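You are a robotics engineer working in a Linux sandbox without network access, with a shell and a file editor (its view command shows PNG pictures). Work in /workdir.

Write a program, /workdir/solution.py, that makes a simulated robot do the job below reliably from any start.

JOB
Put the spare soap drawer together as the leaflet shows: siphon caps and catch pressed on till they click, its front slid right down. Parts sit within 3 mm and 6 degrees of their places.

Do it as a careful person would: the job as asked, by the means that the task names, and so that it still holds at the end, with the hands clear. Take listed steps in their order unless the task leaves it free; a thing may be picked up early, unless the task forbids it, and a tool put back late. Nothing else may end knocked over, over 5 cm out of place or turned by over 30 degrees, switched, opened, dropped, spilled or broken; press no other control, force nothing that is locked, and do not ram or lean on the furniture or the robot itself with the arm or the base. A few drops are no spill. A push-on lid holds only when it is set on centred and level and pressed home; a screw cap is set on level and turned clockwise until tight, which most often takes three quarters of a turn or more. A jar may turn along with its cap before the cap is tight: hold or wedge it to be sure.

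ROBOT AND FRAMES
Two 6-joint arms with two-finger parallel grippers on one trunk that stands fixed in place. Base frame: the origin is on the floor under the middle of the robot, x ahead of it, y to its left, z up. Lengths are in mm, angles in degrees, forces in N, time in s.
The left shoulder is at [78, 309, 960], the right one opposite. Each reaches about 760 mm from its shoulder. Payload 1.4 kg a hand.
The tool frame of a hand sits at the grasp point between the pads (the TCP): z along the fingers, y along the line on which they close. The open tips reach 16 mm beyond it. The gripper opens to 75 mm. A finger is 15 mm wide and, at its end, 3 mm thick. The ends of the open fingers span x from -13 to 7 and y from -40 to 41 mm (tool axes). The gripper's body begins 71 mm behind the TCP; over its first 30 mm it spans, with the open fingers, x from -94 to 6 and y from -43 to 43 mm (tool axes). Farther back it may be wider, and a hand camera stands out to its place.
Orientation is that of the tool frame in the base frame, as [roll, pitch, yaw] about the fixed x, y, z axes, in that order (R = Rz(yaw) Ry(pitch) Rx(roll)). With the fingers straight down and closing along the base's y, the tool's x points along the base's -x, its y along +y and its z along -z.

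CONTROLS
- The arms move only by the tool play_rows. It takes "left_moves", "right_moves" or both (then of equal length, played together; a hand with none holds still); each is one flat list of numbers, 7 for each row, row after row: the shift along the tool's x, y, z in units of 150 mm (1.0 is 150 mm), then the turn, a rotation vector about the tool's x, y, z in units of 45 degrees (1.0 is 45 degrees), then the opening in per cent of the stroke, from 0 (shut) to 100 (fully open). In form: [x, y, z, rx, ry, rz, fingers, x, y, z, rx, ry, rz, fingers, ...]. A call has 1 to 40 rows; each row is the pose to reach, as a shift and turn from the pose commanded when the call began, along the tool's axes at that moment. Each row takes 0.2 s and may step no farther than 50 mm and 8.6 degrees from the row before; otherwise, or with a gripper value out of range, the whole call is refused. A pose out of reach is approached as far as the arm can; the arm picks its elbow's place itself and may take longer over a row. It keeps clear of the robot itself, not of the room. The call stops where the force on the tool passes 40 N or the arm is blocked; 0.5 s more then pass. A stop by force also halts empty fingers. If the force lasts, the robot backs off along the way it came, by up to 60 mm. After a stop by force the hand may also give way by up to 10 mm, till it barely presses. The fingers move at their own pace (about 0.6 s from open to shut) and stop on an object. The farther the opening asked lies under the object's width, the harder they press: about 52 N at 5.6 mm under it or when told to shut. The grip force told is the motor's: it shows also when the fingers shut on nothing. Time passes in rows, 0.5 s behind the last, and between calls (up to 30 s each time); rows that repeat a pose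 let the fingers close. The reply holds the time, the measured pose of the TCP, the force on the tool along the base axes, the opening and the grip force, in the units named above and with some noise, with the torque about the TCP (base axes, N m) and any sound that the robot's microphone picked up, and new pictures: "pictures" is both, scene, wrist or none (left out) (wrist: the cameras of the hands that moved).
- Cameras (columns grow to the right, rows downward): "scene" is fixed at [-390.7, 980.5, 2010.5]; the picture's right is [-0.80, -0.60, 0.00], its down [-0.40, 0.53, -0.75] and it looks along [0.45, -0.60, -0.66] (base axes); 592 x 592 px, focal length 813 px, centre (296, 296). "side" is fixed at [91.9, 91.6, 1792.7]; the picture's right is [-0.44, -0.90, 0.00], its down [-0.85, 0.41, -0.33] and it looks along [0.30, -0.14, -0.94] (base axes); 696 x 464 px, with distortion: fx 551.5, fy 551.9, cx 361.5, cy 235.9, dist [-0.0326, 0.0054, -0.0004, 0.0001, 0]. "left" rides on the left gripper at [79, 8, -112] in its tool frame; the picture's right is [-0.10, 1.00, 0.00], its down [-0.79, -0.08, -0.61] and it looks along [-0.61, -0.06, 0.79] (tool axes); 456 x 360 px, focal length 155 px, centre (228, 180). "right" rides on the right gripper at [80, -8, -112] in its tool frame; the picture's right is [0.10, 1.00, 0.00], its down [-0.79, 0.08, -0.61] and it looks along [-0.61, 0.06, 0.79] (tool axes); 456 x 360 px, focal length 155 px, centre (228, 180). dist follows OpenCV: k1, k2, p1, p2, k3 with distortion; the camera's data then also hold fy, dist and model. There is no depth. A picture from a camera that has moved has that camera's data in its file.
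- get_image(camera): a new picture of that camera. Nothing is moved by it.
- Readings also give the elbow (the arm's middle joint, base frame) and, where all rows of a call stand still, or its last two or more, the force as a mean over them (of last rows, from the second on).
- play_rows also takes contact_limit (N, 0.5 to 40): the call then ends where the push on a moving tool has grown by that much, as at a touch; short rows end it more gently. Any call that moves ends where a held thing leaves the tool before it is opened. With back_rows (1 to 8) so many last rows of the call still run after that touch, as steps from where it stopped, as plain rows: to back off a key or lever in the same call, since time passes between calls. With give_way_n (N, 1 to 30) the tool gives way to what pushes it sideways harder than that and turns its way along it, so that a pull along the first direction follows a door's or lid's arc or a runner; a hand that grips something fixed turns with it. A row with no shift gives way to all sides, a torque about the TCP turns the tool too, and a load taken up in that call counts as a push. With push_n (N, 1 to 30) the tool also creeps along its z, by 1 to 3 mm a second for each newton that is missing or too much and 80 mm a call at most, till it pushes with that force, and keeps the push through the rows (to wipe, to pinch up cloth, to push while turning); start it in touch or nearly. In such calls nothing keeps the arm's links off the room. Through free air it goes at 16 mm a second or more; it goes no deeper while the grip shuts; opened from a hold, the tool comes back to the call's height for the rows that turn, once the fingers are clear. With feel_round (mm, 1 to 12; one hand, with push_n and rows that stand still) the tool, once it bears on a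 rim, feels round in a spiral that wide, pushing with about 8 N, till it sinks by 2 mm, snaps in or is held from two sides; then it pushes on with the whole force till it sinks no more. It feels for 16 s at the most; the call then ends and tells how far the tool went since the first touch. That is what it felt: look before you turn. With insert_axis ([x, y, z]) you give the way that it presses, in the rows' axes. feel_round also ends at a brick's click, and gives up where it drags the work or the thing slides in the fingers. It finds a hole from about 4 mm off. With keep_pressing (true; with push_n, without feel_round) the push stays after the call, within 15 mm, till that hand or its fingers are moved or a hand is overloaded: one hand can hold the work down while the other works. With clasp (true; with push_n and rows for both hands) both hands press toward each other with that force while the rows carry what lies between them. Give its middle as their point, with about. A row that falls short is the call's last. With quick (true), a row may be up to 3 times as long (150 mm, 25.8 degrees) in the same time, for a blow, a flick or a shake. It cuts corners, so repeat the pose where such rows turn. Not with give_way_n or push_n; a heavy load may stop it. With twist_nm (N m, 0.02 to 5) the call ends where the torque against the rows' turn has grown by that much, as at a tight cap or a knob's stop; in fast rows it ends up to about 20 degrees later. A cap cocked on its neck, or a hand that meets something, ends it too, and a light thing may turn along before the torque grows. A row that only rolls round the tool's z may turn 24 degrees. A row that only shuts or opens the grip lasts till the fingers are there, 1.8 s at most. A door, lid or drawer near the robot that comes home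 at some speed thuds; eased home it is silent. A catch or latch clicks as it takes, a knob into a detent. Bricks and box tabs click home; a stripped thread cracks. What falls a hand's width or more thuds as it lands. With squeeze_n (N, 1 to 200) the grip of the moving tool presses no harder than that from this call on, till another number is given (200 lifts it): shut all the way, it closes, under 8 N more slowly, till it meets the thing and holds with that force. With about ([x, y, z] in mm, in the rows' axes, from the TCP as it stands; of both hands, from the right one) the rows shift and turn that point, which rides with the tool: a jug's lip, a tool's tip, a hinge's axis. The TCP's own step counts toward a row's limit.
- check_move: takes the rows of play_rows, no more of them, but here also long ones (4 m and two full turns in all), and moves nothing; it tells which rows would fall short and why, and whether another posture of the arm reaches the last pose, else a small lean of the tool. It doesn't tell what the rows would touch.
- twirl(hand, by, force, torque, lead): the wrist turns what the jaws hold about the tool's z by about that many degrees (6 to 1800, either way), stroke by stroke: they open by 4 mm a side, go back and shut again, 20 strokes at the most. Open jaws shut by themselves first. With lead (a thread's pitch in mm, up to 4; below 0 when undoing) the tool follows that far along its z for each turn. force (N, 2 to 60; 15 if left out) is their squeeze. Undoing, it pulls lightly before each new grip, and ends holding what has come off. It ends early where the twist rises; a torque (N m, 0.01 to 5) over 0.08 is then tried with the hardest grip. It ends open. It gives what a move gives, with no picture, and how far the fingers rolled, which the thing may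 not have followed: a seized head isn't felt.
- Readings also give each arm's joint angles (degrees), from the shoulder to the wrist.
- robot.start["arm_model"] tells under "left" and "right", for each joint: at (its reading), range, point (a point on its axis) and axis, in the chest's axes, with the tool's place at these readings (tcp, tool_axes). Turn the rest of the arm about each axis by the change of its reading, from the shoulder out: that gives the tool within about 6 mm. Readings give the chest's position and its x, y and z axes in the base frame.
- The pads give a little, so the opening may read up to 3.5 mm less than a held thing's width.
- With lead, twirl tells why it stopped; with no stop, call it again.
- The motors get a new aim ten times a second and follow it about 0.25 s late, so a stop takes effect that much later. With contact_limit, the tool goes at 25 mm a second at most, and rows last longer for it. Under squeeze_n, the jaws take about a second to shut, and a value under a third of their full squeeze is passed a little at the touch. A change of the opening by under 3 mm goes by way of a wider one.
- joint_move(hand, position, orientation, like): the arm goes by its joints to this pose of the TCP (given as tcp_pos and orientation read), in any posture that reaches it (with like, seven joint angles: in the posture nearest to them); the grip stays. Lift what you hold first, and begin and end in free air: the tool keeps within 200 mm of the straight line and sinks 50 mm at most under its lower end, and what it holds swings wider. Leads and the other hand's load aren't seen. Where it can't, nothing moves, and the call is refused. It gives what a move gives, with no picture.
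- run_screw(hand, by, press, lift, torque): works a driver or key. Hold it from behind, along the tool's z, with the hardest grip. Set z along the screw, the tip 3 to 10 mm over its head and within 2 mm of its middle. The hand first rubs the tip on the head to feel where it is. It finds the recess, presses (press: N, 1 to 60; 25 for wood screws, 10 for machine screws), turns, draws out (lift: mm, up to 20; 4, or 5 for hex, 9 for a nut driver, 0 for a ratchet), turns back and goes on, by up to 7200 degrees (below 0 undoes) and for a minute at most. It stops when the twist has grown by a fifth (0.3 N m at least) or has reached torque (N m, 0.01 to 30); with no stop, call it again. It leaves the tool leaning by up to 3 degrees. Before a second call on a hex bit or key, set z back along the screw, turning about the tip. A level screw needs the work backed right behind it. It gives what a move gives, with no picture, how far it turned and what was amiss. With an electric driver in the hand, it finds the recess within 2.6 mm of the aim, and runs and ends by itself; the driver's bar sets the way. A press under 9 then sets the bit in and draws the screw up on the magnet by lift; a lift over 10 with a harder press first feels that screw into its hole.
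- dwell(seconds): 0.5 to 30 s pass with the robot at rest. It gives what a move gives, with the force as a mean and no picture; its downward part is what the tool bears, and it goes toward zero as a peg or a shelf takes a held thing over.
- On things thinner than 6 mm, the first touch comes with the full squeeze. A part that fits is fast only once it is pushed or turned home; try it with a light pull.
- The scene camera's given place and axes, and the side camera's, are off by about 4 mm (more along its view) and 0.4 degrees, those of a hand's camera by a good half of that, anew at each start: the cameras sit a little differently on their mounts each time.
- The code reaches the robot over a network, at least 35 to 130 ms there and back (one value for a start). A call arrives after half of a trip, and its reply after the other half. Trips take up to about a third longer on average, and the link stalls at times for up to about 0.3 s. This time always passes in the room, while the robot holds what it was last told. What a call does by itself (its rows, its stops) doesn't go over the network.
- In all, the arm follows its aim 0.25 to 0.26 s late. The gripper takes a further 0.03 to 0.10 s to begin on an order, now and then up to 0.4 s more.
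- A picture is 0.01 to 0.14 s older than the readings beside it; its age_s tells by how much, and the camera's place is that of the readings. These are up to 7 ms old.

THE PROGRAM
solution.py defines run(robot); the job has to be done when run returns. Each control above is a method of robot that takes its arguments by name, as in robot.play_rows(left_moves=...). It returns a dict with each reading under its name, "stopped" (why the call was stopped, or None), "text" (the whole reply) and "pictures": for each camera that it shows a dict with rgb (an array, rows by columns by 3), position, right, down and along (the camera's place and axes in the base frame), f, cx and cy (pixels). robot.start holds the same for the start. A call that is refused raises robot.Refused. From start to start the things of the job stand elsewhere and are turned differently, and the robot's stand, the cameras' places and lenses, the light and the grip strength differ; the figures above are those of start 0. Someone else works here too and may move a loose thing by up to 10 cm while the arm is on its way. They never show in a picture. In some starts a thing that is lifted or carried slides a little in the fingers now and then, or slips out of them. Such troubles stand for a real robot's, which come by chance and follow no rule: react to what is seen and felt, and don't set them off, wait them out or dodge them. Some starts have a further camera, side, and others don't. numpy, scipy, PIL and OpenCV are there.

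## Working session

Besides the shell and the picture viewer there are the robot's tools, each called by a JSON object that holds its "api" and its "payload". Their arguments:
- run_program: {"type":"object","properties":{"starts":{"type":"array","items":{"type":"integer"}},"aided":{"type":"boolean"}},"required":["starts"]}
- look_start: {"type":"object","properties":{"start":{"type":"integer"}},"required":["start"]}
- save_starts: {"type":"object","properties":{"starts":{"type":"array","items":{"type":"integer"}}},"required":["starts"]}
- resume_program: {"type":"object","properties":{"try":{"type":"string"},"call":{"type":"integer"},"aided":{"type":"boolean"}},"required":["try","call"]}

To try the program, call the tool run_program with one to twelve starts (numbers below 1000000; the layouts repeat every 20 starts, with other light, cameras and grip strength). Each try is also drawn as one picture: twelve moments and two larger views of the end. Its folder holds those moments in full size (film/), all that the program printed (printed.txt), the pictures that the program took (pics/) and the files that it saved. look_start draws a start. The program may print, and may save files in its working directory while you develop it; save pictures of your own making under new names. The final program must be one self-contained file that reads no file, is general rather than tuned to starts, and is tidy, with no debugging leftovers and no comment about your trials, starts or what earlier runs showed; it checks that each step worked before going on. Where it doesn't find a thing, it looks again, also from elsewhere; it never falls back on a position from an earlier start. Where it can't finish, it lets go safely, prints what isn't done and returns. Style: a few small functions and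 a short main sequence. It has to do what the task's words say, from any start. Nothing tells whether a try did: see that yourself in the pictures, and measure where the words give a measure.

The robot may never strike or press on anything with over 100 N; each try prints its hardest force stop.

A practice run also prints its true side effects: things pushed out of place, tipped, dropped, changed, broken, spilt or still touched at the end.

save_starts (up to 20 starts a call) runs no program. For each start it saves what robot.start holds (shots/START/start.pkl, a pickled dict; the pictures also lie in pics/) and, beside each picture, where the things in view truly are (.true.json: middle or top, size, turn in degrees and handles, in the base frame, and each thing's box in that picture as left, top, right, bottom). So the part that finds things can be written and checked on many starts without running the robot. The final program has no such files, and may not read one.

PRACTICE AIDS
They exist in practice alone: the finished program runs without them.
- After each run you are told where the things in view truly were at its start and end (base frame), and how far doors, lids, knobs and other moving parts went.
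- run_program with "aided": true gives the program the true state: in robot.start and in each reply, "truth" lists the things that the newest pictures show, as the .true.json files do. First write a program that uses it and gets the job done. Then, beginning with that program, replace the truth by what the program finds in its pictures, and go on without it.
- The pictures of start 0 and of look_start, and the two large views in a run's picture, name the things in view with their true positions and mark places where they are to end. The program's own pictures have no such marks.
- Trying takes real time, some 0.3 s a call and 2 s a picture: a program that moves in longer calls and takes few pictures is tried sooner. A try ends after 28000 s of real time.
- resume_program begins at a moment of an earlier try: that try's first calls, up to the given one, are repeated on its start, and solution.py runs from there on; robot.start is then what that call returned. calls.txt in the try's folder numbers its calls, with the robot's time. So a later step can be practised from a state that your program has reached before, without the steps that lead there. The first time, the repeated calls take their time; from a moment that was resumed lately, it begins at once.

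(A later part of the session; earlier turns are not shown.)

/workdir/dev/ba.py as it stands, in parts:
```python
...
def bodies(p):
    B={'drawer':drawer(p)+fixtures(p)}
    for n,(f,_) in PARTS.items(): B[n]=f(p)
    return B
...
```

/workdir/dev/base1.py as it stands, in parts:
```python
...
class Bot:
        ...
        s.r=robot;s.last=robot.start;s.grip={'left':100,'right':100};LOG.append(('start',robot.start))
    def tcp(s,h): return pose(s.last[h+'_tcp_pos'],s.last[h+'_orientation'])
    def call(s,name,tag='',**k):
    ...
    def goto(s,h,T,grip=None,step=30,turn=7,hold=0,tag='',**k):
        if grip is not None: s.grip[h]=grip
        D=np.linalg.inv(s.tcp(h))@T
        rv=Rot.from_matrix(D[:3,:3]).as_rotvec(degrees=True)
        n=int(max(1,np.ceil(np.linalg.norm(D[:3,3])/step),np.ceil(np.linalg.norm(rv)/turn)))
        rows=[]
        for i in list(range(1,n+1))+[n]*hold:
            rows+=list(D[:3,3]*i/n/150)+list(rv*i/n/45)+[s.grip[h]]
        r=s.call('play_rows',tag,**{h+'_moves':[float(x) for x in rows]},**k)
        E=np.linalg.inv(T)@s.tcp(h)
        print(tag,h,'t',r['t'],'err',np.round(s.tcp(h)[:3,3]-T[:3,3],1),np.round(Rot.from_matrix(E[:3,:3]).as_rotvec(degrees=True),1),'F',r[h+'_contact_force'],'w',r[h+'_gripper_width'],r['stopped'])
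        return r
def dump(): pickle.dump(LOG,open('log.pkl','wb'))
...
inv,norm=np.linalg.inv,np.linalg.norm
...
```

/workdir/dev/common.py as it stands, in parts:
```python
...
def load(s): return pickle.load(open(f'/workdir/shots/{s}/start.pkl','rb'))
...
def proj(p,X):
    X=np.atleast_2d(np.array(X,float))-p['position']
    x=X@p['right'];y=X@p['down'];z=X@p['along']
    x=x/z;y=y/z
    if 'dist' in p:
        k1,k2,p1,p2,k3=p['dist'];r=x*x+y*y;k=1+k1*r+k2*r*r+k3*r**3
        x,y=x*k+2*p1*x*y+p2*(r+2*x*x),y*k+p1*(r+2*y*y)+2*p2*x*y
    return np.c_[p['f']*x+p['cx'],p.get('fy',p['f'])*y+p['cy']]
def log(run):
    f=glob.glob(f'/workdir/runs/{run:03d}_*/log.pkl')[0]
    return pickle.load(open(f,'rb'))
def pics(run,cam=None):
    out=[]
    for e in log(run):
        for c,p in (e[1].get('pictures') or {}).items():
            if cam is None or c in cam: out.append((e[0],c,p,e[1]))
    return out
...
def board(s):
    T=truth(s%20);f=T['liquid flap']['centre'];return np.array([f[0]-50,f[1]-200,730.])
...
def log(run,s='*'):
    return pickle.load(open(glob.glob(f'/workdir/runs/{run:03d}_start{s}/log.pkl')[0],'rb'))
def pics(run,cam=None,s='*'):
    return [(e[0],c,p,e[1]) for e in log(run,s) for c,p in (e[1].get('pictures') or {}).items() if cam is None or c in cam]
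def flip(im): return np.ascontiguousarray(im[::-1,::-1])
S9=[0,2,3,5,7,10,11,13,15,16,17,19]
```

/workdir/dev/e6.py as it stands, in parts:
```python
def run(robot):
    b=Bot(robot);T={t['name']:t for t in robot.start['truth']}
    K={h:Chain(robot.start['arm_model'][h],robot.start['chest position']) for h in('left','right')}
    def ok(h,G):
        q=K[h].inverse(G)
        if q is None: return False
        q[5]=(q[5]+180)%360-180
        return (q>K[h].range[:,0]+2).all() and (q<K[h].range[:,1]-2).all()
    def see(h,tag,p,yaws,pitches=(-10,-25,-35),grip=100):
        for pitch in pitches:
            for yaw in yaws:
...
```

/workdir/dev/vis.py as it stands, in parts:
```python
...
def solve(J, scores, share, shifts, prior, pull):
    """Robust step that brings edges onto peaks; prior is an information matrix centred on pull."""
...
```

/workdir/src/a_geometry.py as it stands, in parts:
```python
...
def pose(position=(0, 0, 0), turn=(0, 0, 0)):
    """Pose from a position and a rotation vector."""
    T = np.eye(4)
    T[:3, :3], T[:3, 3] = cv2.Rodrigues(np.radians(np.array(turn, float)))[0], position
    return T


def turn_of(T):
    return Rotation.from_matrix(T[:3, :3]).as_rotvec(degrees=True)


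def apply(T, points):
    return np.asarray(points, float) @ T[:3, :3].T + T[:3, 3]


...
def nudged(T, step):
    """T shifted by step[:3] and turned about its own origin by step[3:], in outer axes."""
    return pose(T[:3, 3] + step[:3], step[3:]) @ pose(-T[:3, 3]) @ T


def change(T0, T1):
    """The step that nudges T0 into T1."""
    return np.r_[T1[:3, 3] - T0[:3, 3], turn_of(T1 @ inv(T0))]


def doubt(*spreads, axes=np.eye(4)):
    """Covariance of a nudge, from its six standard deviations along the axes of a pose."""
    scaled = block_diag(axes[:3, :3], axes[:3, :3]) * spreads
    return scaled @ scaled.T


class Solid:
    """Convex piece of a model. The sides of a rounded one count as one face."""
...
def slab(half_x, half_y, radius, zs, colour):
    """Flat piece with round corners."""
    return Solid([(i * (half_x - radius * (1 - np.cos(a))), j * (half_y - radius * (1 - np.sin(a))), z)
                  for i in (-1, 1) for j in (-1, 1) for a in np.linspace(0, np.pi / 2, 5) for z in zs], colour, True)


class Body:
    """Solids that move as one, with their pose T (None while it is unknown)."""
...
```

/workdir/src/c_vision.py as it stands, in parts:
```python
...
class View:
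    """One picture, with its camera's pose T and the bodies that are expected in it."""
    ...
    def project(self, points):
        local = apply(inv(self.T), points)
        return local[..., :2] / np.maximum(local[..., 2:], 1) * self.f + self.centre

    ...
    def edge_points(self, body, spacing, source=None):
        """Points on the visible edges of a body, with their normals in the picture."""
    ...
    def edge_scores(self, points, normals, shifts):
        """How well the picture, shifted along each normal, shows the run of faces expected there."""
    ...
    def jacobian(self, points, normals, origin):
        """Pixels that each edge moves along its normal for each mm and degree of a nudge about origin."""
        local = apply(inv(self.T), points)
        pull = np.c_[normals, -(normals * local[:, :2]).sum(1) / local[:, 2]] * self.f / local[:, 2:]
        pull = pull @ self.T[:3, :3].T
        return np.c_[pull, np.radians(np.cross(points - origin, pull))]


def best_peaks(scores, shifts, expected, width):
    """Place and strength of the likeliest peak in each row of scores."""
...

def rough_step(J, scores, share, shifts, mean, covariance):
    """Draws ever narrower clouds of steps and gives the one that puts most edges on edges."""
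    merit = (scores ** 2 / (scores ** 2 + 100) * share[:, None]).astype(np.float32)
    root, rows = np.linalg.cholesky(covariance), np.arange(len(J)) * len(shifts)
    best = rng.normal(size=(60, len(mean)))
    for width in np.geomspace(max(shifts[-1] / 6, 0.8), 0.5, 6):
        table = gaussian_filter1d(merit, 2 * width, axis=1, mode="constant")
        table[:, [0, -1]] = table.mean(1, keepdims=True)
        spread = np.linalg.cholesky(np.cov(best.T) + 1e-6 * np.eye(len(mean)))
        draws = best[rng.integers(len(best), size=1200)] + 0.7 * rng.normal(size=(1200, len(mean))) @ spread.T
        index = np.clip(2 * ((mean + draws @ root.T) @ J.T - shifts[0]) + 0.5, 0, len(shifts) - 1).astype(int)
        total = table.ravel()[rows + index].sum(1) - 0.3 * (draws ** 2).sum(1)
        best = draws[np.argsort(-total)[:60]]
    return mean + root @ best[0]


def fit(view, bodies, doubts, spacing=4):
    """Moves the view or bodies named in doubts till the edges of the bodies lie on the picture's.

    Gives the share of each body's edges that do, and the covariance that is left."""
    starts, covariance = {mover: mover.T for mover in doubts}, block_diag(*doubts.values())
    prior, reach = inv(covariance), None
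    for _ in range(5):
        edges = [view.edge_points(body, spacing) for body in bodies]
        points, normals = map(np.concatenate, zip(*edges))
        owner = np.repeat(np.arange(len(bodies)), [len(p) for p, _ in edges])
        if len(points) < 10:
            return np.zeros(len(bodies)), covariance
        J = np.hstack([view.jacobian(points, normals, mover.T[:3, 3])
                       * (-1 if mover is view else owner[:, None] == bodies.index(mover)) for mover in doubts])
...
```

View /workdir/v/a.png

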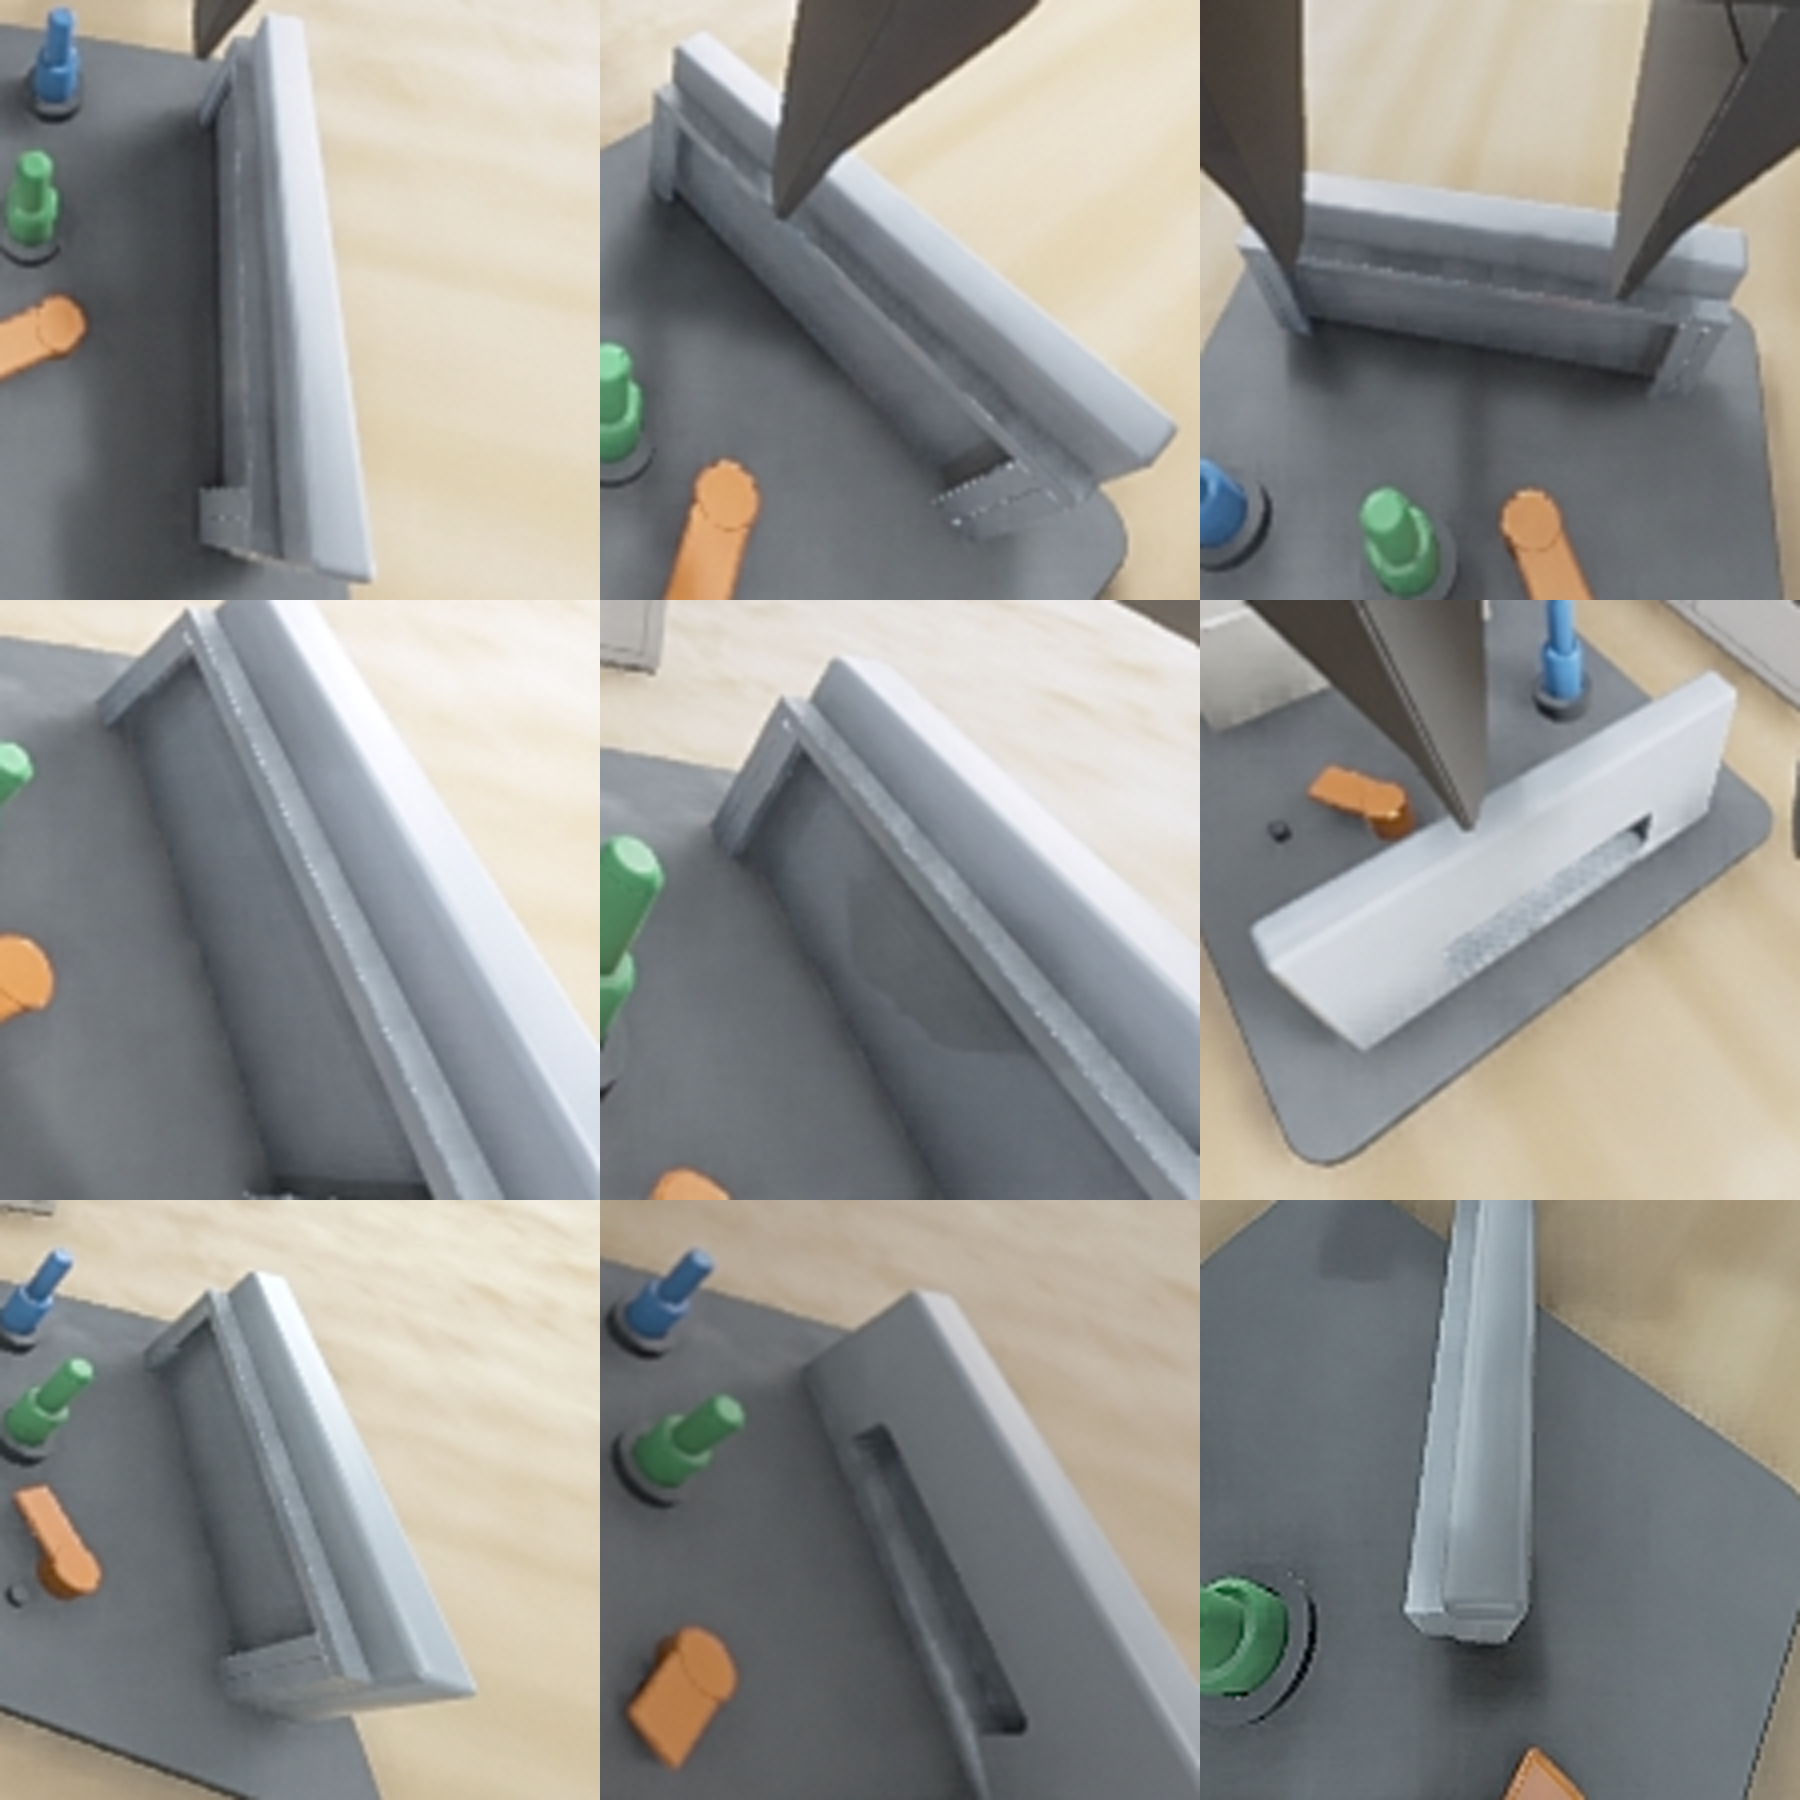

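```bash
cd /workdir/src; python - <<'E'
s=open('c_vision.py').read()
s=s.replace('def rough_step(J, scores, share, shifts, mean, covariance):','def rough_step(J, scores, share, shifts, covariance):')
s=s.replace('best = rng.normal(size=(60, len(mean)))','best = rng.normal(size=(60, len(root)))')
s=s.replace("1e-6 * np.eye(len(mean))","1e-6 * np.eye(len(root))").replace("size=(1200, len(mean))","size=(1200, len(root))")
s=s.replace("2 * ((mean + draws @ root.T) @ J.T - shifts[0])","2 * (draws @ (J @ root).T - shifts[0])").replace("return mean + root @ best[0]","return root @ best[0]")
old=s[s.index('    prior, reach = inv(covariance), None'):]
new='''    prior, narrowing = inv(covariance), 1
    for _ in range(6):
        edges = [view.edge_points(body, spacing) for body in bodies]
        points, normals = map(np.concatenate, zip(*edges))
        owner = np.repeat(np.arange(len(bodies)), [len(p) for p, _ in edges])
        if len(points) < 10:
            return np.zeros(len(bodies)), covariance
        J = np.hstack([view.jacobian(points, normals, mover.T[:3, 3])
                       * (-1 if mover is view else owner[:, None] == bodies.index(mover)) for mover in doubts])
        reach = np.clip(np.ceil(3 * narrowing * np.percentile(((J @ covariance) * J).sum(1), 80) ** 0.5), 3, 30)
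        shifts = np.arange(-reach, reach + 0.1, 0.5)
        scores, share = view.edge_scores(points, normals, shifts)
        back = np.concatenate([change(mover.T, start) for mover, start in starts.items()])
        step = rough_step(J, scores, share, shifts, covariance * narrowing ** 2) if reach > 3 else 0 * back
        for width in np.geomspace(1.5, 0.7, 5):
            found, strength = best_peaks(scores, shifts, J @ step, width)
            miss = (found - J @ step) / width
            weight = share * strength ** 2 / (strength ** 2 + 9) / (1 + (miss / 0.6) ** 2) ** 2 / width ** 2
            left = inv((J.T * weight) @ J + prior)
            step = left @ (J.T @ (weight * found) + prior @ back)
        for mover, part in zip(doubts, step.reshape(-1, 6)):
            mover.T = nudged(mover.T, part)
        moved = np.percentile(abs(J @ step), 90)
        if moved < 0.6:
            break
        narrowing *= min(0.5, moved / reach)
    matched = (abs(found - J @ step) < 0.7) & (strength > 1.5)
    return np.bincount(owner, matched, len(bodies)) / (np.bincount(owner, None, len(bodies)) + 5), left

'''
open('c_vision.py','w').write(s.replace(old,new))
E
cat > b_models.py <<'E'

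# ---------------------------------------------------------------- models

WOOD, WHITE, SLATE, BLACK = (190, 155, 105), (170, 170, 170), (80, 80, 80), (40, 40, 40)
GREEN, BLUE, ORANGE, GREY, SILVER = (55, 140, 70), (55, 115, 185), (215, 110, 45), (80, 81, 82), (130, 140, 150)


def board_solids():
    """The work board with its holders. Its origin is the middle of its top."""
    solids = [slab(110, 320, 15, (-7.4, 0), SLATE)] + [rod(x, -200, 15.2, (-1, 12.7), SLATE) for x in (5, 70)]
    solids += [box((20.4, 79.6), (y + s * 1.85, y + s * 10), (-1, 18), SLATE) for y in (200, 275) for s in (-1, 1)]
    return solids + [box((-76.5, -24), (y - 2.7, y + 2.7), (-1, 4.6), SLATE) for y in (189.5, 207.7)]


def drawer_solids():
    """The bare drawer, its front toward -y."""
    wide, long, high = (-64.7, 64.7), (-120, 139.7), (2.7, 55.9)
    walls = [((-64.7, -62.25), long), ((62.25, 64.7), long), ((8.7, 11.35), long), (wide, (-120, -117.5)),
             (wide, (137.2, 139.7)), ((10, 64.7), (8.6, 11.25)), ((-74, 74), (-123.1, -120.3))]
    solids = [box(xs, ys, high, WHITE, 30) for xs, ys in walls] + [box(wide, long, (2.7, 5.3), WHITE)]
    solids += [rod(36.8, 123.9, 9.15, (4, 55.6), WHITE), rod(36.8, 123.9, 3.55, (55, 64.5), WHITE)]
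    for y, colour in ((60, GREEN), (-25, BLUE)):
        solids += [rod(36.7, y, 5, (4, 41.2), WHITE), rod(36.7, y, 2.45, (40, 41.25), BLACK),
                   rod(36.7, y, 11.1, (4, 7.9), colour)]
    for y, s, xs in itertools.product((-20, 100), (-1, 1), ((-63, -57), (3.5, 10))):
        funnel = [(x, y + s * a, z) for x in xs for a, z in ((2.25, 47.6), (5.5, 47.6), (3.9, 54.4), (5.2, 54.4))]
        solids += [box(xs, (y + s * 2.25, y + s * 5.5), (4, 47.6), WHITE), Solid(funnel, WHITE, lit=30)]
    return solids + [box((-38, -15), (y - 2.4, y + 2.4), (4, 5.4), SLATE) for y in (-74.8, -65.2)]


def finger_solids(width, mirror):
    """The fingers at an opening, in the tool frame."""
    solids = []
    for s in (-1, 1):
        knee_back, base_back = (11.05, 22) if s == mirror else (9.95, 22.4)
        tip = [(-5.4, 0.16, 16), (5.7, 0.16, 16), (5.7, 2.7, 16), (-5.4, 2.7, 16)]
        knee = [(-21.2, 0.1, -3.3), (0.55, 0.1, -3.3), (0.55, knee_back, -3.3), (-21.2, 2.1, -3.3)]
        base = [(-70, 5.1, -52), (8, 2.75, -52), (8, base_back, -52), (-70, 7.1, -52)]
        solids += [Solid([(x, s * (width / 2 + y), z) for x, y, z in end + knee], BLACK) for end in (tip, base)]
    for solid in solids:
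        solid.faces[:] = 1
    return solids


PALM = [box((-94, 10), (-72, 72), (-200, -48), BLACK)]

E
cat > ../dev/h.py <<'E'
from common import *
import time,sys
np.set_printoptions(suppress=True,linewidth=220,precision=2)
for f in sorted(glob.glob('/workdir/src/[a-z]_*.py')): exec(compile(open(f).read(),f,'exec'))
def rtcp(r,h):
    T=np.eye(4);T[:3,:3]=Rotation.from_euler('xyz',r[h+'_orientation'],degrees=True).as_matrix();T[:3,3]=r[h+'_tcp_pos'];return T
def pcam(p):
    T=np.eye(4);T[:3,:3]=Rotation.from_matrix(np.c_[p['right'],p['down'],p['along']]).as_matrix();T[:3,3]=p['position'];return T
def draw(v,bodies,k=3,crop=None,spacing=2,gamma=1):
    im=cv2.resize((255*(v.rgb/255)**gamma).astype(np.uint8),None,fx=k,fy=k,interpolation=cv2.INTER_CUBIC)
    for b,col in zip(bodies,itertools.cycle([(255,0,0),(255,255,0),(255,0,255),(0,255,255)])):
        P,n=v.edge_points(b,spacing)
        for x,y in v.project(P)*k: im[int(y):int(y)+1+(k>3),int(x):int(x)+1+(k>3)]=col
    if crop is not None:
        x,y,w,h=[int(c) for c in crop];x=int(np.clip(x-w//2,0,456-w));y=int(np.clip(y-h//2,0,360-h));im=im[y*k:(y+h)*k,x*k:(x+w)*k]
    return flip(im)
E
cat > ../dev/t11.py <<'E'
from h import *
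import common
BS,DS=board_solids(),drawer_solids()
out=[]
for s in S9:
    O=common.board(s);row=[]
    for tag,c,p,r in pics(9,None,s):
        if tag=='start': continue
        b,d=Body(BS,pose(O)),Body(DS,pose(O));T0=pcam(p);X=inv(T0)@rtcp(r,c)
        f,m=Body(finger_solids(r[c+'_gripper_width'],1 if c=='right' else -1),T0@X),Body(PALM,T0@X)
        v=View(p,T0,[b,d,f,m]);t=time.time()
        q,left=fit(v,[b,d],{v:doubt(9,9,9,3,3,3)})
        row.append(f'{tag} {q} {time.time()-t:.1f}s')
        out.append((s,tag,c,v.T,left,q))
        print(s,tag,q,change(rtcp(r,c),v.T@X),f'{time.time()-t:.1f}s') if s<4 else 0
    print(s,row)
pickle.dump(out,open('lock9.pkl','wb'))
E
cd ../dev; python t11.py
```

```text
0 R0 [0.78 0.63] [-2.2  -2.29  2.04 -1.97  0.2  -0.89] 0.6s
0 L0 [0.76 0.63] [-4.23  1.67  0.7   0.94  1.55  0.89] 0.5s
0 R1 [0.79 0.74] [-2.14  3.52  3.54 -0.65  1.23 -0.59] 0.5s
0 front [0.71 0.94] [ 0.82  8.28  4.27 -0.71  1.35 -0.66] 0.3s
0 catch [0.77 0.86] [ 2.4   0.75  3.62 -1.22  1.16 -0.69] 0.3s
0 pipe [0.71 0.87] [-3.21 -3.61 -0.86 -1.69  0.83 -1.04] 0.6s
0 L1 [0.7  0.79] [-1.63  5.07  3.69  2.02  1.7   0.87] 0.6s
0 cover [0.62 0.76] [-1.82  1.17  2.91  1.53  1.77  0.46] 0.4s
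0 ['R0 [0.78 0.63] 0.6s', 'L0 [0.76 0.63] 0.5s', 'R1 [0.79 0.74] 0.5s', 'front [0.71 0.94] 0.3s', 'catch [0.77 0.86] 0.3s', 'pipe [0.71 0.87] 0.6s', 'L1 [0.7  0.79] 0.6s', 'cover [0.62 0.76] 0.4s']
2 R0 [0.57 0.77] [-0.54 -1.49  0.42 -1.87  0.43  2.97] 0.7s
2 L0 [0.64 0.79] [-0.3   0.68 -0.71  0.88  0.83 -2.63] 0.5s
2 R1 [0.64 0.76] [-1.58  1.11  1.01 -1.11  0.88  3.2 ] 0.6s
2 front [0.88 0.71] [-1.18  2.32  1.08 -0.7   0.82  3.09] 0.5s
2 catch [0.84 0.76] [-1.95  0.12  1.62 -0.87  1.2   2.99] 0.8s
2 pipe [0.64 0.9 ] [ 0.87 -3.1  -2.55 -2.67 -0.28  2.67] 0.8s
2 L1 [0.54 0.84] [ 1.5   3.62 -1.38  1.57  0.32 -2.67] 0.7s
2 cover [0.42 0.82] [ 5.65  1.39 -1.99  1.67 -0.58 -2.37] 0.5s
2 ['R0 [0.57 0.77] 0.7s', 'L0 [0.64 0.79] 0.5s', 'R1 [0.64 0.76] 0.6s', 'front [0.88 0.71] 0.5s', 'catch [0.84 0.76] 0.8s', 'pipe [0.64 0.9 ] 0.8s', 'L1 [0.54 0.84] 0.7s', 'cover [0.42 0.82] 0.5s']
3 R0 [0.61 0.75] [-4.5   6.62  0.03  0.38 -1.69  3.81] 0.8s
3 L0 [0.64 0.88] [ 1.54  2.97  0.55  0.5   3.33 -1.21] 0.9s
3 R1 [0.56 0.69] [-3.68  7.01  1.31  0.06 -1.56  4.12] 0.6s
3 front [0.78 0.7 ] [-2.68  4.7   2.15 -0.12 -2.02  3.95] 0.4s
3 pipe [0.51 0.91] [-6.08  5.84 -1.13 -0.21 -1.88  3.71] 0.7s
3 L1 [0.61 0.84] [ 2.06  2.8   0.25  0.47  3.31 -1.22] 0.6s
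3 ['R0 [0.61 0.75] 0.8s', 'L0 [0.64 0.88] 0.9s', 'R1 [0.56 0.69] 0.6s', 'front [0.78 0.7 ] 0.4s', 'pipe [0.51 0.91] 0.7s', 'L1 [0.61 0.84] 0.6s']
5 ['R0 [0.81 0.77] 0.5s', 'L0 [0.78 0.77] 0.5s', 'R1 [0.8  0.86] 0.4s', 'front [0.81 0.78] 0.3s', 'catch [0.63 0.87] 0.3s', 'pipe [0.73 0.92] 0.6s', 'L1 [0.68 0.87] 0.7s', 'cover [0.6 0.8] 0.4s']
7 ['R0 [0.71 0.79] 0.6s', 'L0 [0.76 0.86] 0.7s', 'R1 [0.88 0.87] 0.5s', 'front [0.84 0.67] 0.2s', 'pipe [0.74 0.91] 0.8s', 'L1 [0.62 0.89] 0.9s', 'cover [0.52 0.81] 0.4s']
10 ['R0 [0.67 0.68] 0.7s', 'L0 [0.69 0.77] 0.4s', 'R1 [0.78 0.75] 0.7s', 'front [0.84 0.7 ] 0.5s', 'catch [0.71 0.88] 0.4s', 'pipe [0.56 0.93] 0.8s', 'L1 [0.64 0.85] 0.7s', 'cover [0.67 0.76] 0.5s']
11 ['R0 [0.58 0.75] 0.6s', 'L0 [0.69 0.92] 0.7s', 'R1 [0.8  0.73] 0.5s', 'front [0.87 0.6 ] 0.4s', 'catch [0.8  0.73] 0.6s', 'pipe [0.67 0.9 ] 0.9s', 'L1 [0.6  0.83] 0.6s', 'cover [0.6  0.51] 0.1s']
13 ['R0 [0.78 0.73] 0.4s', 'L0 [0.72 0.78] 0.3s', 'R1 [0.83 0.79] 0.4s', 'front [0.88 0.78] 0.3s', 'catch [0.82 0.81] 0.2s', 'pipe [0.77 0.95] 0.5s', 'L1 [0.69 0.83] 0.6s', 'cover [0.75 0.51] 0.2s']
15 ['R0 [0.65 0.72] 0.6s', 'L0 [0.6  0.71] 0.6s', 'R1 [0.61 0.65] 0.3s', 'front [0.69 0.5 ] 0.2s', 'pipe [0.75 0.88] 0.4s', 'L1 [0.72 0.69] 0.4s', 'cover [0.65 0.77] 0.2s']
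16 ['R0 [0.68 0.88] 0.7s', 'L0 [0.66 0.9 ] 0.4s', 'R1 [0.67 0.83] 0.5s', 'front [0.9  0.73] 0.4s', 'pipe [0.69 0.91] 0.7s', 'L1 [0.62 0.8 ] 0.4s']
17 ['R0 [0.73 0.78] 0.6s', 'L0 [0.75 0.86] 0.6s', 'R1 [0.52 0.8 ] 0.5s', 'front [0.85 0.73] 0.3s', 'catch [0.64 0.94] 0.3s', 'pipe [0.68 0.91] 0.7s', 'L1 [0.64 0.88] 0.6s', 'cover [0.67 0.59] 0.2s']
19 ['R0 [0.69 0.85] 0.6s', 'L0 [0.66 0.73] 0.5s', 'R1 [0.7  0.84] 0.5s', 'front [0.71 0.79] 0.4s', 'catch [0.75 0.93] 0.3s', 'pipe [0.66 0.93] 0.6s', 'L1 [0.57 0.81] 0.6s', 'cover [0.55 0.77] 0.4s']
```

```bash
cd /workdir/src; cat > d_chain.py <<'E'

# ---------------------------------------------------------------- arms

class Chain:
    """The kinematics of one arm."""

    def __init__(self, model, chest):
        turning = np.any(model["axis"], axis=1)
        self.at, self.range, self.axes = (np.array(model[key])[turning] for key in ("at", "range", "axis"))
        self.points = np.array(model["point"])[turning] + chest
        self.tool = pose(np.add(model["tcp"], chest), turn_of(np.transpose(model["tool_axes"])))

    def forward(self, joints, point=(0, 0, 0)):
        """The tool's pose, and the nudge that a degree of each joint gives to a point of the tool."""
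        T, axes, pivots = np.eye(4), [], []
        for angle, pivot, axis in zip(joints - self.at, self.points, self.axes):
            turn = pose(turn=angle * axis)
            turn[:3, 3] = pivot - turn[:3, :3] @ pivot
            T = T @ turn
            axes.append(T[:3, :3] @ axis)
            pivots.append(apply(T, pivot))
        T = T @ self.tool
        return T, np.c_[np.radians(np.cross(axes, apply(T, point) - pivots)), axes].T

    def inverse(self, goal):
        """Joint angles that give the tool this pose, or None."""
        joints = np.array([0, 30, 100, 40, 90, 0.0])
        for _ in range(16):
            T, J = self.forward(joints)
            step = np.linalg.solve(J, change(T, goal))
            joints = (joints + step / max(1, abs(step[:5]).max() / 30) + 180) % 360 - 180
            if abs(step).max() < 0.2:
                return joints

E
cat > ../dev/t12.py <<'E'
from h import *
import common
from scipy.optimize import minimize
BS,DS=board_solids(),drawer_solids()
if not os.path.exists('seq.pkl'):
  seqs=[]
  for run,s in [(3,1),(4,12)]+[(9,s) for s in S9]:
    O=common.board(s);st=log(run,s)[0][1]
    for h in('left','right'):
        K=Chain(st['arm_model'][h],st['chest position']);mir=1 if h=='right' else -1
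        p=st['pictures'][h];given=inv(rtcp(st,h))@pcam(p)
        f,m=Body(finger_solids(st[h+'_gripper_width'],mir),np.eye(4)),Body(PALM,np.eye(4))
        v=View(p,given,[f,m]);q,_=fit(v,[f],{v:doubt(1.5,1.5,1.5,.25,.25,.25)},3);mount=v.T
        seq=[];ms=[]
        for tag,c,p,r in pics(run,[h],s):
            if tag in('start','g') or r[h+'_gripper_width']<70: continue
            f.T=m.T=np.eye(4);v=View(p,given,[f,m]);q,_=fit(v,[f],{v:doubt(1.5,1.5,1.5,.25,.25,.25)},3);ms.append(change(mount,v.T))
            read=pcam(p)@inv(given);T0=read@mount
            b,d=Body(BS,pose(O)),Body(DS,pose(O));f.T=m.T=read
            v=View(p,T0,[b,d,f,m]);q,left=fit(v,[b,d],{v:doubt(9,9,9,3,3,3)})
            j=K.inverse(read)
            if j is None: continue
            seq.append((tag,j,K.forward(j,mount[:3,3])[1],read,change(T0,v.T),left,q))
        if seq: seqs.append(seq);print(run,s,h,'mount',change(given,mount),'scatter',np.std(ms,0),np.mean(ms,0))
  pickle.dump(seqs,open('seq.pkl','wb'))
seqs=pickle.load(open('seq.pkl','rb'))
def runk(th,show=False):
    e=np.exp(th);nll=0
    for seq in seqs:
        P=np.diag(np.r_[[e[0]]*6,[e[1]]*3,[e[2]]*3,[e[3]]*3]**2);x=np.zeros(15);last=None
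        for tag,j,J,read,y,left,q in seq:
            R=block_diag(read[:3,:3],read[:3,:3]);F=np.c_[J,np.eye(6)[:,:3],R]
            if last is not None: P[:6,:6]+=np.diag(abs(j-last)*e[4:10]**2);P[6:9,6:9]+=np.eye(3)*norm(j-last)*e[10]**2
            last=j;S=F@P@F.T+left*e[13]**2+np.diag(np.r_[[e[11]]*3,[e[12]]*3]**2);r=y-F@x;m=r@inv(S)@r
            nll+=.5*np.linalg.slogdet(S)[1]+6*np.log(1+m/6)
            if show: print(tag,r,np.sqrt(np.diag(S)),round(m,1),q) if m>16 or seq is seqs[1] else 0
            G=P@F.T@inv(S);x=x+G@r;P=P-G@F@P
    return nll
th=np.log([2,3,1,.3,.05,.05,.05,.05,.05,.05,.05,.3,.05,2])
r=minimize(runk,th,method='L-BFGS-B',bounds=[(-7,3)]*14,options=dict(maxiter=25));print(np.round(np.exp(r.x),3).tolist(),r.fun);runk(r.x,True)
E
cd ../dev; rm -f seq.pkl; python t12.py
```

```text
3 1 right mount [ 2.99  0.13  1.5  -0.05  0.28 -0.01] scatter [0.07 0.03 0.19 0.04 0.03 0.02] [ 0.07  0.01 -0.17 -0.02 -0.04  0.01]
4 12 left mount [-1.5   1.45 -3.09 -0.06 -0.18 -0.07] scatter [0.16 0.08 0.41 0.05 0.02 0.04] [-0.15 -0.11  0.24  0.    0.01 -0.01]
4 12 right mount [-1.56 -0.28  1.03  0.05 -0.11  0.01] scatter [0.08 0.03 0.26 0.03 0.02 0.02] [ 0.03 -0.05 -0.07 -0.01 -0.01 -0.  ]
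9 0 left mount [ 1.57  0.7  -1.41 -0.01  0.07 -0.02] scatter [0.06 0.02 0.1  0.01 0.02 0.01] [ 0.14  0.01  0.16  0.04 -0.05 -0.03]
9 0 right mount [ 0.51  2.88 -0.8  -0.1   0.01 -0.22] scatter [0.04 0.03 0.13 0.02 0.01 0.01] [ 0.53  0.08 -1.07 -0.08 -0.05  0.05]
9 2 left mount [-0.78 -0.25  2.4   0.05  0.02 -0.04] scatter [0.04 0.02 0.11 0.01 0.01 0.01] [ 0.14  0.11 -0.07  0.08 -0.   -0.05]
9 2 right mount [ 0.81  1.11  1.02  0.01  0.02 -0.11] scatter [0.06 0.02 0.09 0.01 0.02 0.01] [ 0.01 -0.01 -0.02  0.   -0.01  0.  ]
9 3 left mount [-3.13  0.28 -0.45 -0.02 -0.22 -0.03] scatter [0.04 0.02 0.08 0.02 0.01 0.01] [-0.05 -0.04  0.11  0.03  0.01 -0.04]
9 3 right mount [ 1.37  3.2   1.9  -0.21  0.08 -0.16] scatter [0.05 0.03 0.09 0.03 0.02 0.01] [-0.02  0.   -0.1   0.    0.02  0.  ]
9 5 left mount [-0.1  -0.14 -0.93  0.   -0.04  0.02] scatter [0.02 0.01 0.04 0.01 0.01 0.02] [ 0.05  0.04 -0.1  -0.03 -0.01  0.04]
9 5 right mount [-0.6  -0.39  2.99 -0.05  0.03  0.11] scatter [0.07 0.03 0.18 0.01 0.01 0.01] [-0.13 -0.08  0.46  0.05 -0.02 -0.04]
9 7 left mount [-0.25  0.07 -0.47 -0.08 -0.07  0.04] scatter [0.01 0.01 0.03 0.01 0.01 0.01] [-0.05  0.01  0.04 -0.03  0.02  0.02]
9 7 right mount [-2.33 -1.69  0.52  0.07 -0.13  0.15] scatter [0.01 0.01 0.07 0.01 0.01 0.01] [-0.04 -0.04  0.21  0.02 -0.02 -0.02]
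9 10 left mount [-0.9  -1.12 -1.6   0.02 -0.1   0.08] scatter [0.11 0.03 0.2  0.02 0.   0.02] [ 0.    0.06 -0.18 -0.03  0.01  0.02]
9 10 right mount [ 2.73  0.9   0.5  -0.16  0.16 -0.  ] scatter [0.03 0.02 0.07 0.04 0.02 0.01] [ 0.22  0.04 -0.5  -0.   -0.02 -0.  ]
9 11 left mount [-1.5   1.04  2.5  -0.08 -0.05 -0.07] scatter [0.02 0.03 0.1  0.01 0.   0.01] [ 0.07  0.03 -0.19  0.01 -0.   -0.  ]
9 11 right mount [-2.6   0.43  1.28 -0.07 -0.13  0.05] scatter [0.23 0.05 0.55 0.02 0.02 0.02] [-0.11 -0.09  0.42  0.04 -0.02 -0.03]
9 13 left mount [-1.44  0.84 -0.74 -0.19 -0.14  0.06] scatter [0.03 0.02 0.1  0.03 0.01 0.02] [-0.15 -0.11 -0.17 -0.05  0.06  0.02]
9 13 right mount [ 0.95 -1.47 -1.4   0.04  0.02  0.12] scatter [0.18 0.08 0.48 0.06 0.   0.04] [ 0.19 -0.02 -0.51  0.01 -0.01 -0.01]
9 15 left mount [ 1.82 -1.24 -1.34  0.15  0.12  0.03] scatter [0.11 0.01 0.1  0.01 0.03 0.01] [ 0.12  0.02 -0.15  0.   -0.02  0.01]
9 15 right mount [-3.72 -1.28  1.9  -0.01 -0.09  0.16] scatter [0.03 0.   0.06 0.01 0.02 0.01] [ 0.16 -0.08 -0.15 -0.04 -0.03  0.02]
9 16 left mount [-1.94 -0.55  0.17 -0.01 -0.05  0.07] scatter [0.03 0.02 0.04 0.   0.01 0.  ] [ 0.13 -0.05 -0.1  -0.02 -0.02  0.  ]
9 16 right mount [-1.28 -0.94  0.19  0.07 -0.04  0.06] scatter [0.03 0.03 0.07 0.   0.01 0.01] [-0.05 -0.01  0.16  0.    0.01 -0.01]
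9 17 left mount [ 0.92 -1.21 -0.61 -0.09  0.01  0.18] scatter [0.04 0.03 0.1  0.02 0.03 0.01] [ 0.12  0.08 -0.47 -0.03  0.01  0.02]
9 17 right mount [ 0.19  1.87 -1.55 -0.13 -0.02 -0.09] scatter [0.02 0.01 0.09 0.02 0.01 0.01] [-0.12  0.03  0.26  0.    0.03  0.01]
9 19 left mount [ 1.75 -1.46 -2.45  0.05  0.02  0.11] scatter [0.04 0.04 0.12 0.01 0.02 0.01] [-0.05 -0.02  0.03 -0.01  0.02  0.02]
9 19 right mount [ 1.28  3.49  1.28 -0.32  0.08 -0.13] scatter [0.04 0.01 0.06 0.01 0.01 0.01] [-0.03  0.01  0.05 -0.    0.01  0.01]
[1.325, 5.751, 0.803, 0.146, 0.004, 0.032, 0.017, 0.003, 0.131, 0.006, 0.037, 0.525, 0.111, 0.84] 416.48786695921194
b [-3.79  0.13  0.4  -2.09 -0.83  1.22] [8.39 8.97 9.61 1.57 2.15 1.88] 3.7 [0.73 0.83]
b [-1.1   0.65 -0.13 -0.27  0.02 -0.23] [1.15 1.24 1.18 0.21 0.23 0.17] 4.7 [0.64 0.88]
b [ 0.79  0.43  0.35  0.25  0.02 -0.17] [1.21 1.   0.94 0.22 0.24 0.15] 2.9 [0.65 0.79]
b [ 2.34  2.29 -0.51  0.16  0.3   0.28] [1.42 1.22 1.01 0.26 0.29 0.16] 13.1 [0.58 0.66]
b [ 0.02  2.03 -0.95 -0.18 -0.11  0.09] [1.29 0.97 1.01 0.21 0.22 0.15] 6.0 [0.65 0.85]
b [-0.47 -0.57  0.01  0.    0.04 -0.24] [0.91 0.85 0.84 0.19 0.19 0.14] 3.8 [0.56 0.84]
b [ 0.1   0.37  1.13 -0.14  0.01 -0.16] [0.95 0.86 0.92 0.2  0.2  0.14] 3.1 [0.61 0.96]
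b [ 0.18  1.01  2.47 -0.4  -0.12 -0.04] [1.81 1.3  1.06 0.28 0.34 0.17] 6.9 [0.52 0.  ]
b [ 1.53  1.26  0.77 -0.22  0.    0.23] [1.04 0.93 0.99 0.17 0.22 0.15] 8.3 [0.62 0.83]
b [-0.2   0.07 -0.16 -0.32 -0.05 -0.12] [1.05 0.92 0.95 0.2  0.22 0.15] 3.8 [0.67 0.79]
b [ 2.11 -5.37  2.9   1.74  0.43 -0.08] [3.73 3.71 3.31 1.16 0.81 0.38] 3.7 [0.75 0.  ]
b [-0.19 -0.31 -1.34  0.34 -0.07  0.02] [1.11 1.   1.14 0.21 0.24 0.15] 5.1 [0.63 0.86]
b [ 0.75  1.38 -1.08  0.53 -0.09  0.18] [0.96 0.84 1.22 0.21 0.2  0.14] 15.9 [0.93 0.81]
b [-0.05  0.13 -1.15  0.31 -0.21 -0.13] [0.82 0.79 0.87 0.19 0.16 0.14] 8.1 [0.84 0.92]
b [-0.91 -0.04  1.14 -0.    0.07 -0.57] [1.02 0.91 1.19 0.42 0.31 0.23] 15.8 [0.67 0.88]
b [ 0.17  0.72 -0.17  0.37 -0.02 -0.1 ] [0.81 0.75 1.14 0.23 0.23 0.15] 5.2 [0.65 0.92]
b [ 3.16 -1.41 -4.02  0.44  0.17  0.08] [0.97 0.96 1.59 0.25 0.25 0.15] 20.3 [0.67 0.94]
b [ 7.54  1.86 -1.59 -0.1   1.08  0.  ] [1.68 1.62 1.32 0.3  0.34 0.22] 25.9 [0.59 0.59]
b [-1.71 -1.74 -1.36  1.04  0.38 -0.87] [5.79 3.52 2.41 0.89 1.   0.44] 24.0 [0.73 0.  ]
b [ 4.63 -4.66 -7.21  1.75  0.6   1.13] [0.92 0.8  0.8  0.32 0.22 0.19] 244.5 [0.56 0.74]
b [-2.99  0.51  5.03 -1.72 -0.16 -0.54] [0.86 0.82 0.73 0.3  0.19 0.19] 97.1 [0.84 0.66]
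b [-2.27 -1.09 -5.73  0.69 -1.39  0.17] [0.9  0.9  0.77 0.38 0.25 0.21] 133.0 [0.58 0.6 ]
b [-0.47  2.86 -1.11 -0.55 -0.1   0.13] [0.87 0.8  1.03 0.43 0.26 0.13] 23.5 [0.69 0.9 ]
b [-0.43  2.23 -2.02 -0.55 -0.29 -0.08] [0.93 0.88 1.01 0.22 0.19 0.14] 20.4 [0.88 0.87]
R1 [-8.52  0.64 -0.45 -0.79  0.04 -0.21] [2.93 2.67 1.27 0.35 0.27 0.18] 16.1 [0.77 0.75]
pipe [-7.35  5.36 -2.35 -0.37  0.18  0.  ] [1.43 1.25 1.34 0.42 0.32 0.26] 54.8 [0.56 0.93]
pipe [ 2.17 -1.65 -3.65 -1.04  0.02  0.  ] [1.88 1.08 1.78 0.27 0.26 0.17] 17.8 [0.67 0.89]
pipe [ 0.41 -2.74 -1.36 -0.76 -0.06  0.1 ] [1.44 1.08 1.37 0.29 0.26 0.19] 17.3 [0.77 0.95]
R0 [ 11.04 -14.43   6.36  -1.71   5.13   4.19] [8.52 8.5  8.97 1.66 2.09 1.88] 27.0 [0.68 0.88]
R1 [-2.32 -4.56 -1.74  0.35 -0.37  0.09] [1.61 1.39 0.99 0.19 0.23 0.17] 16.2 [0.7  0.78]
```

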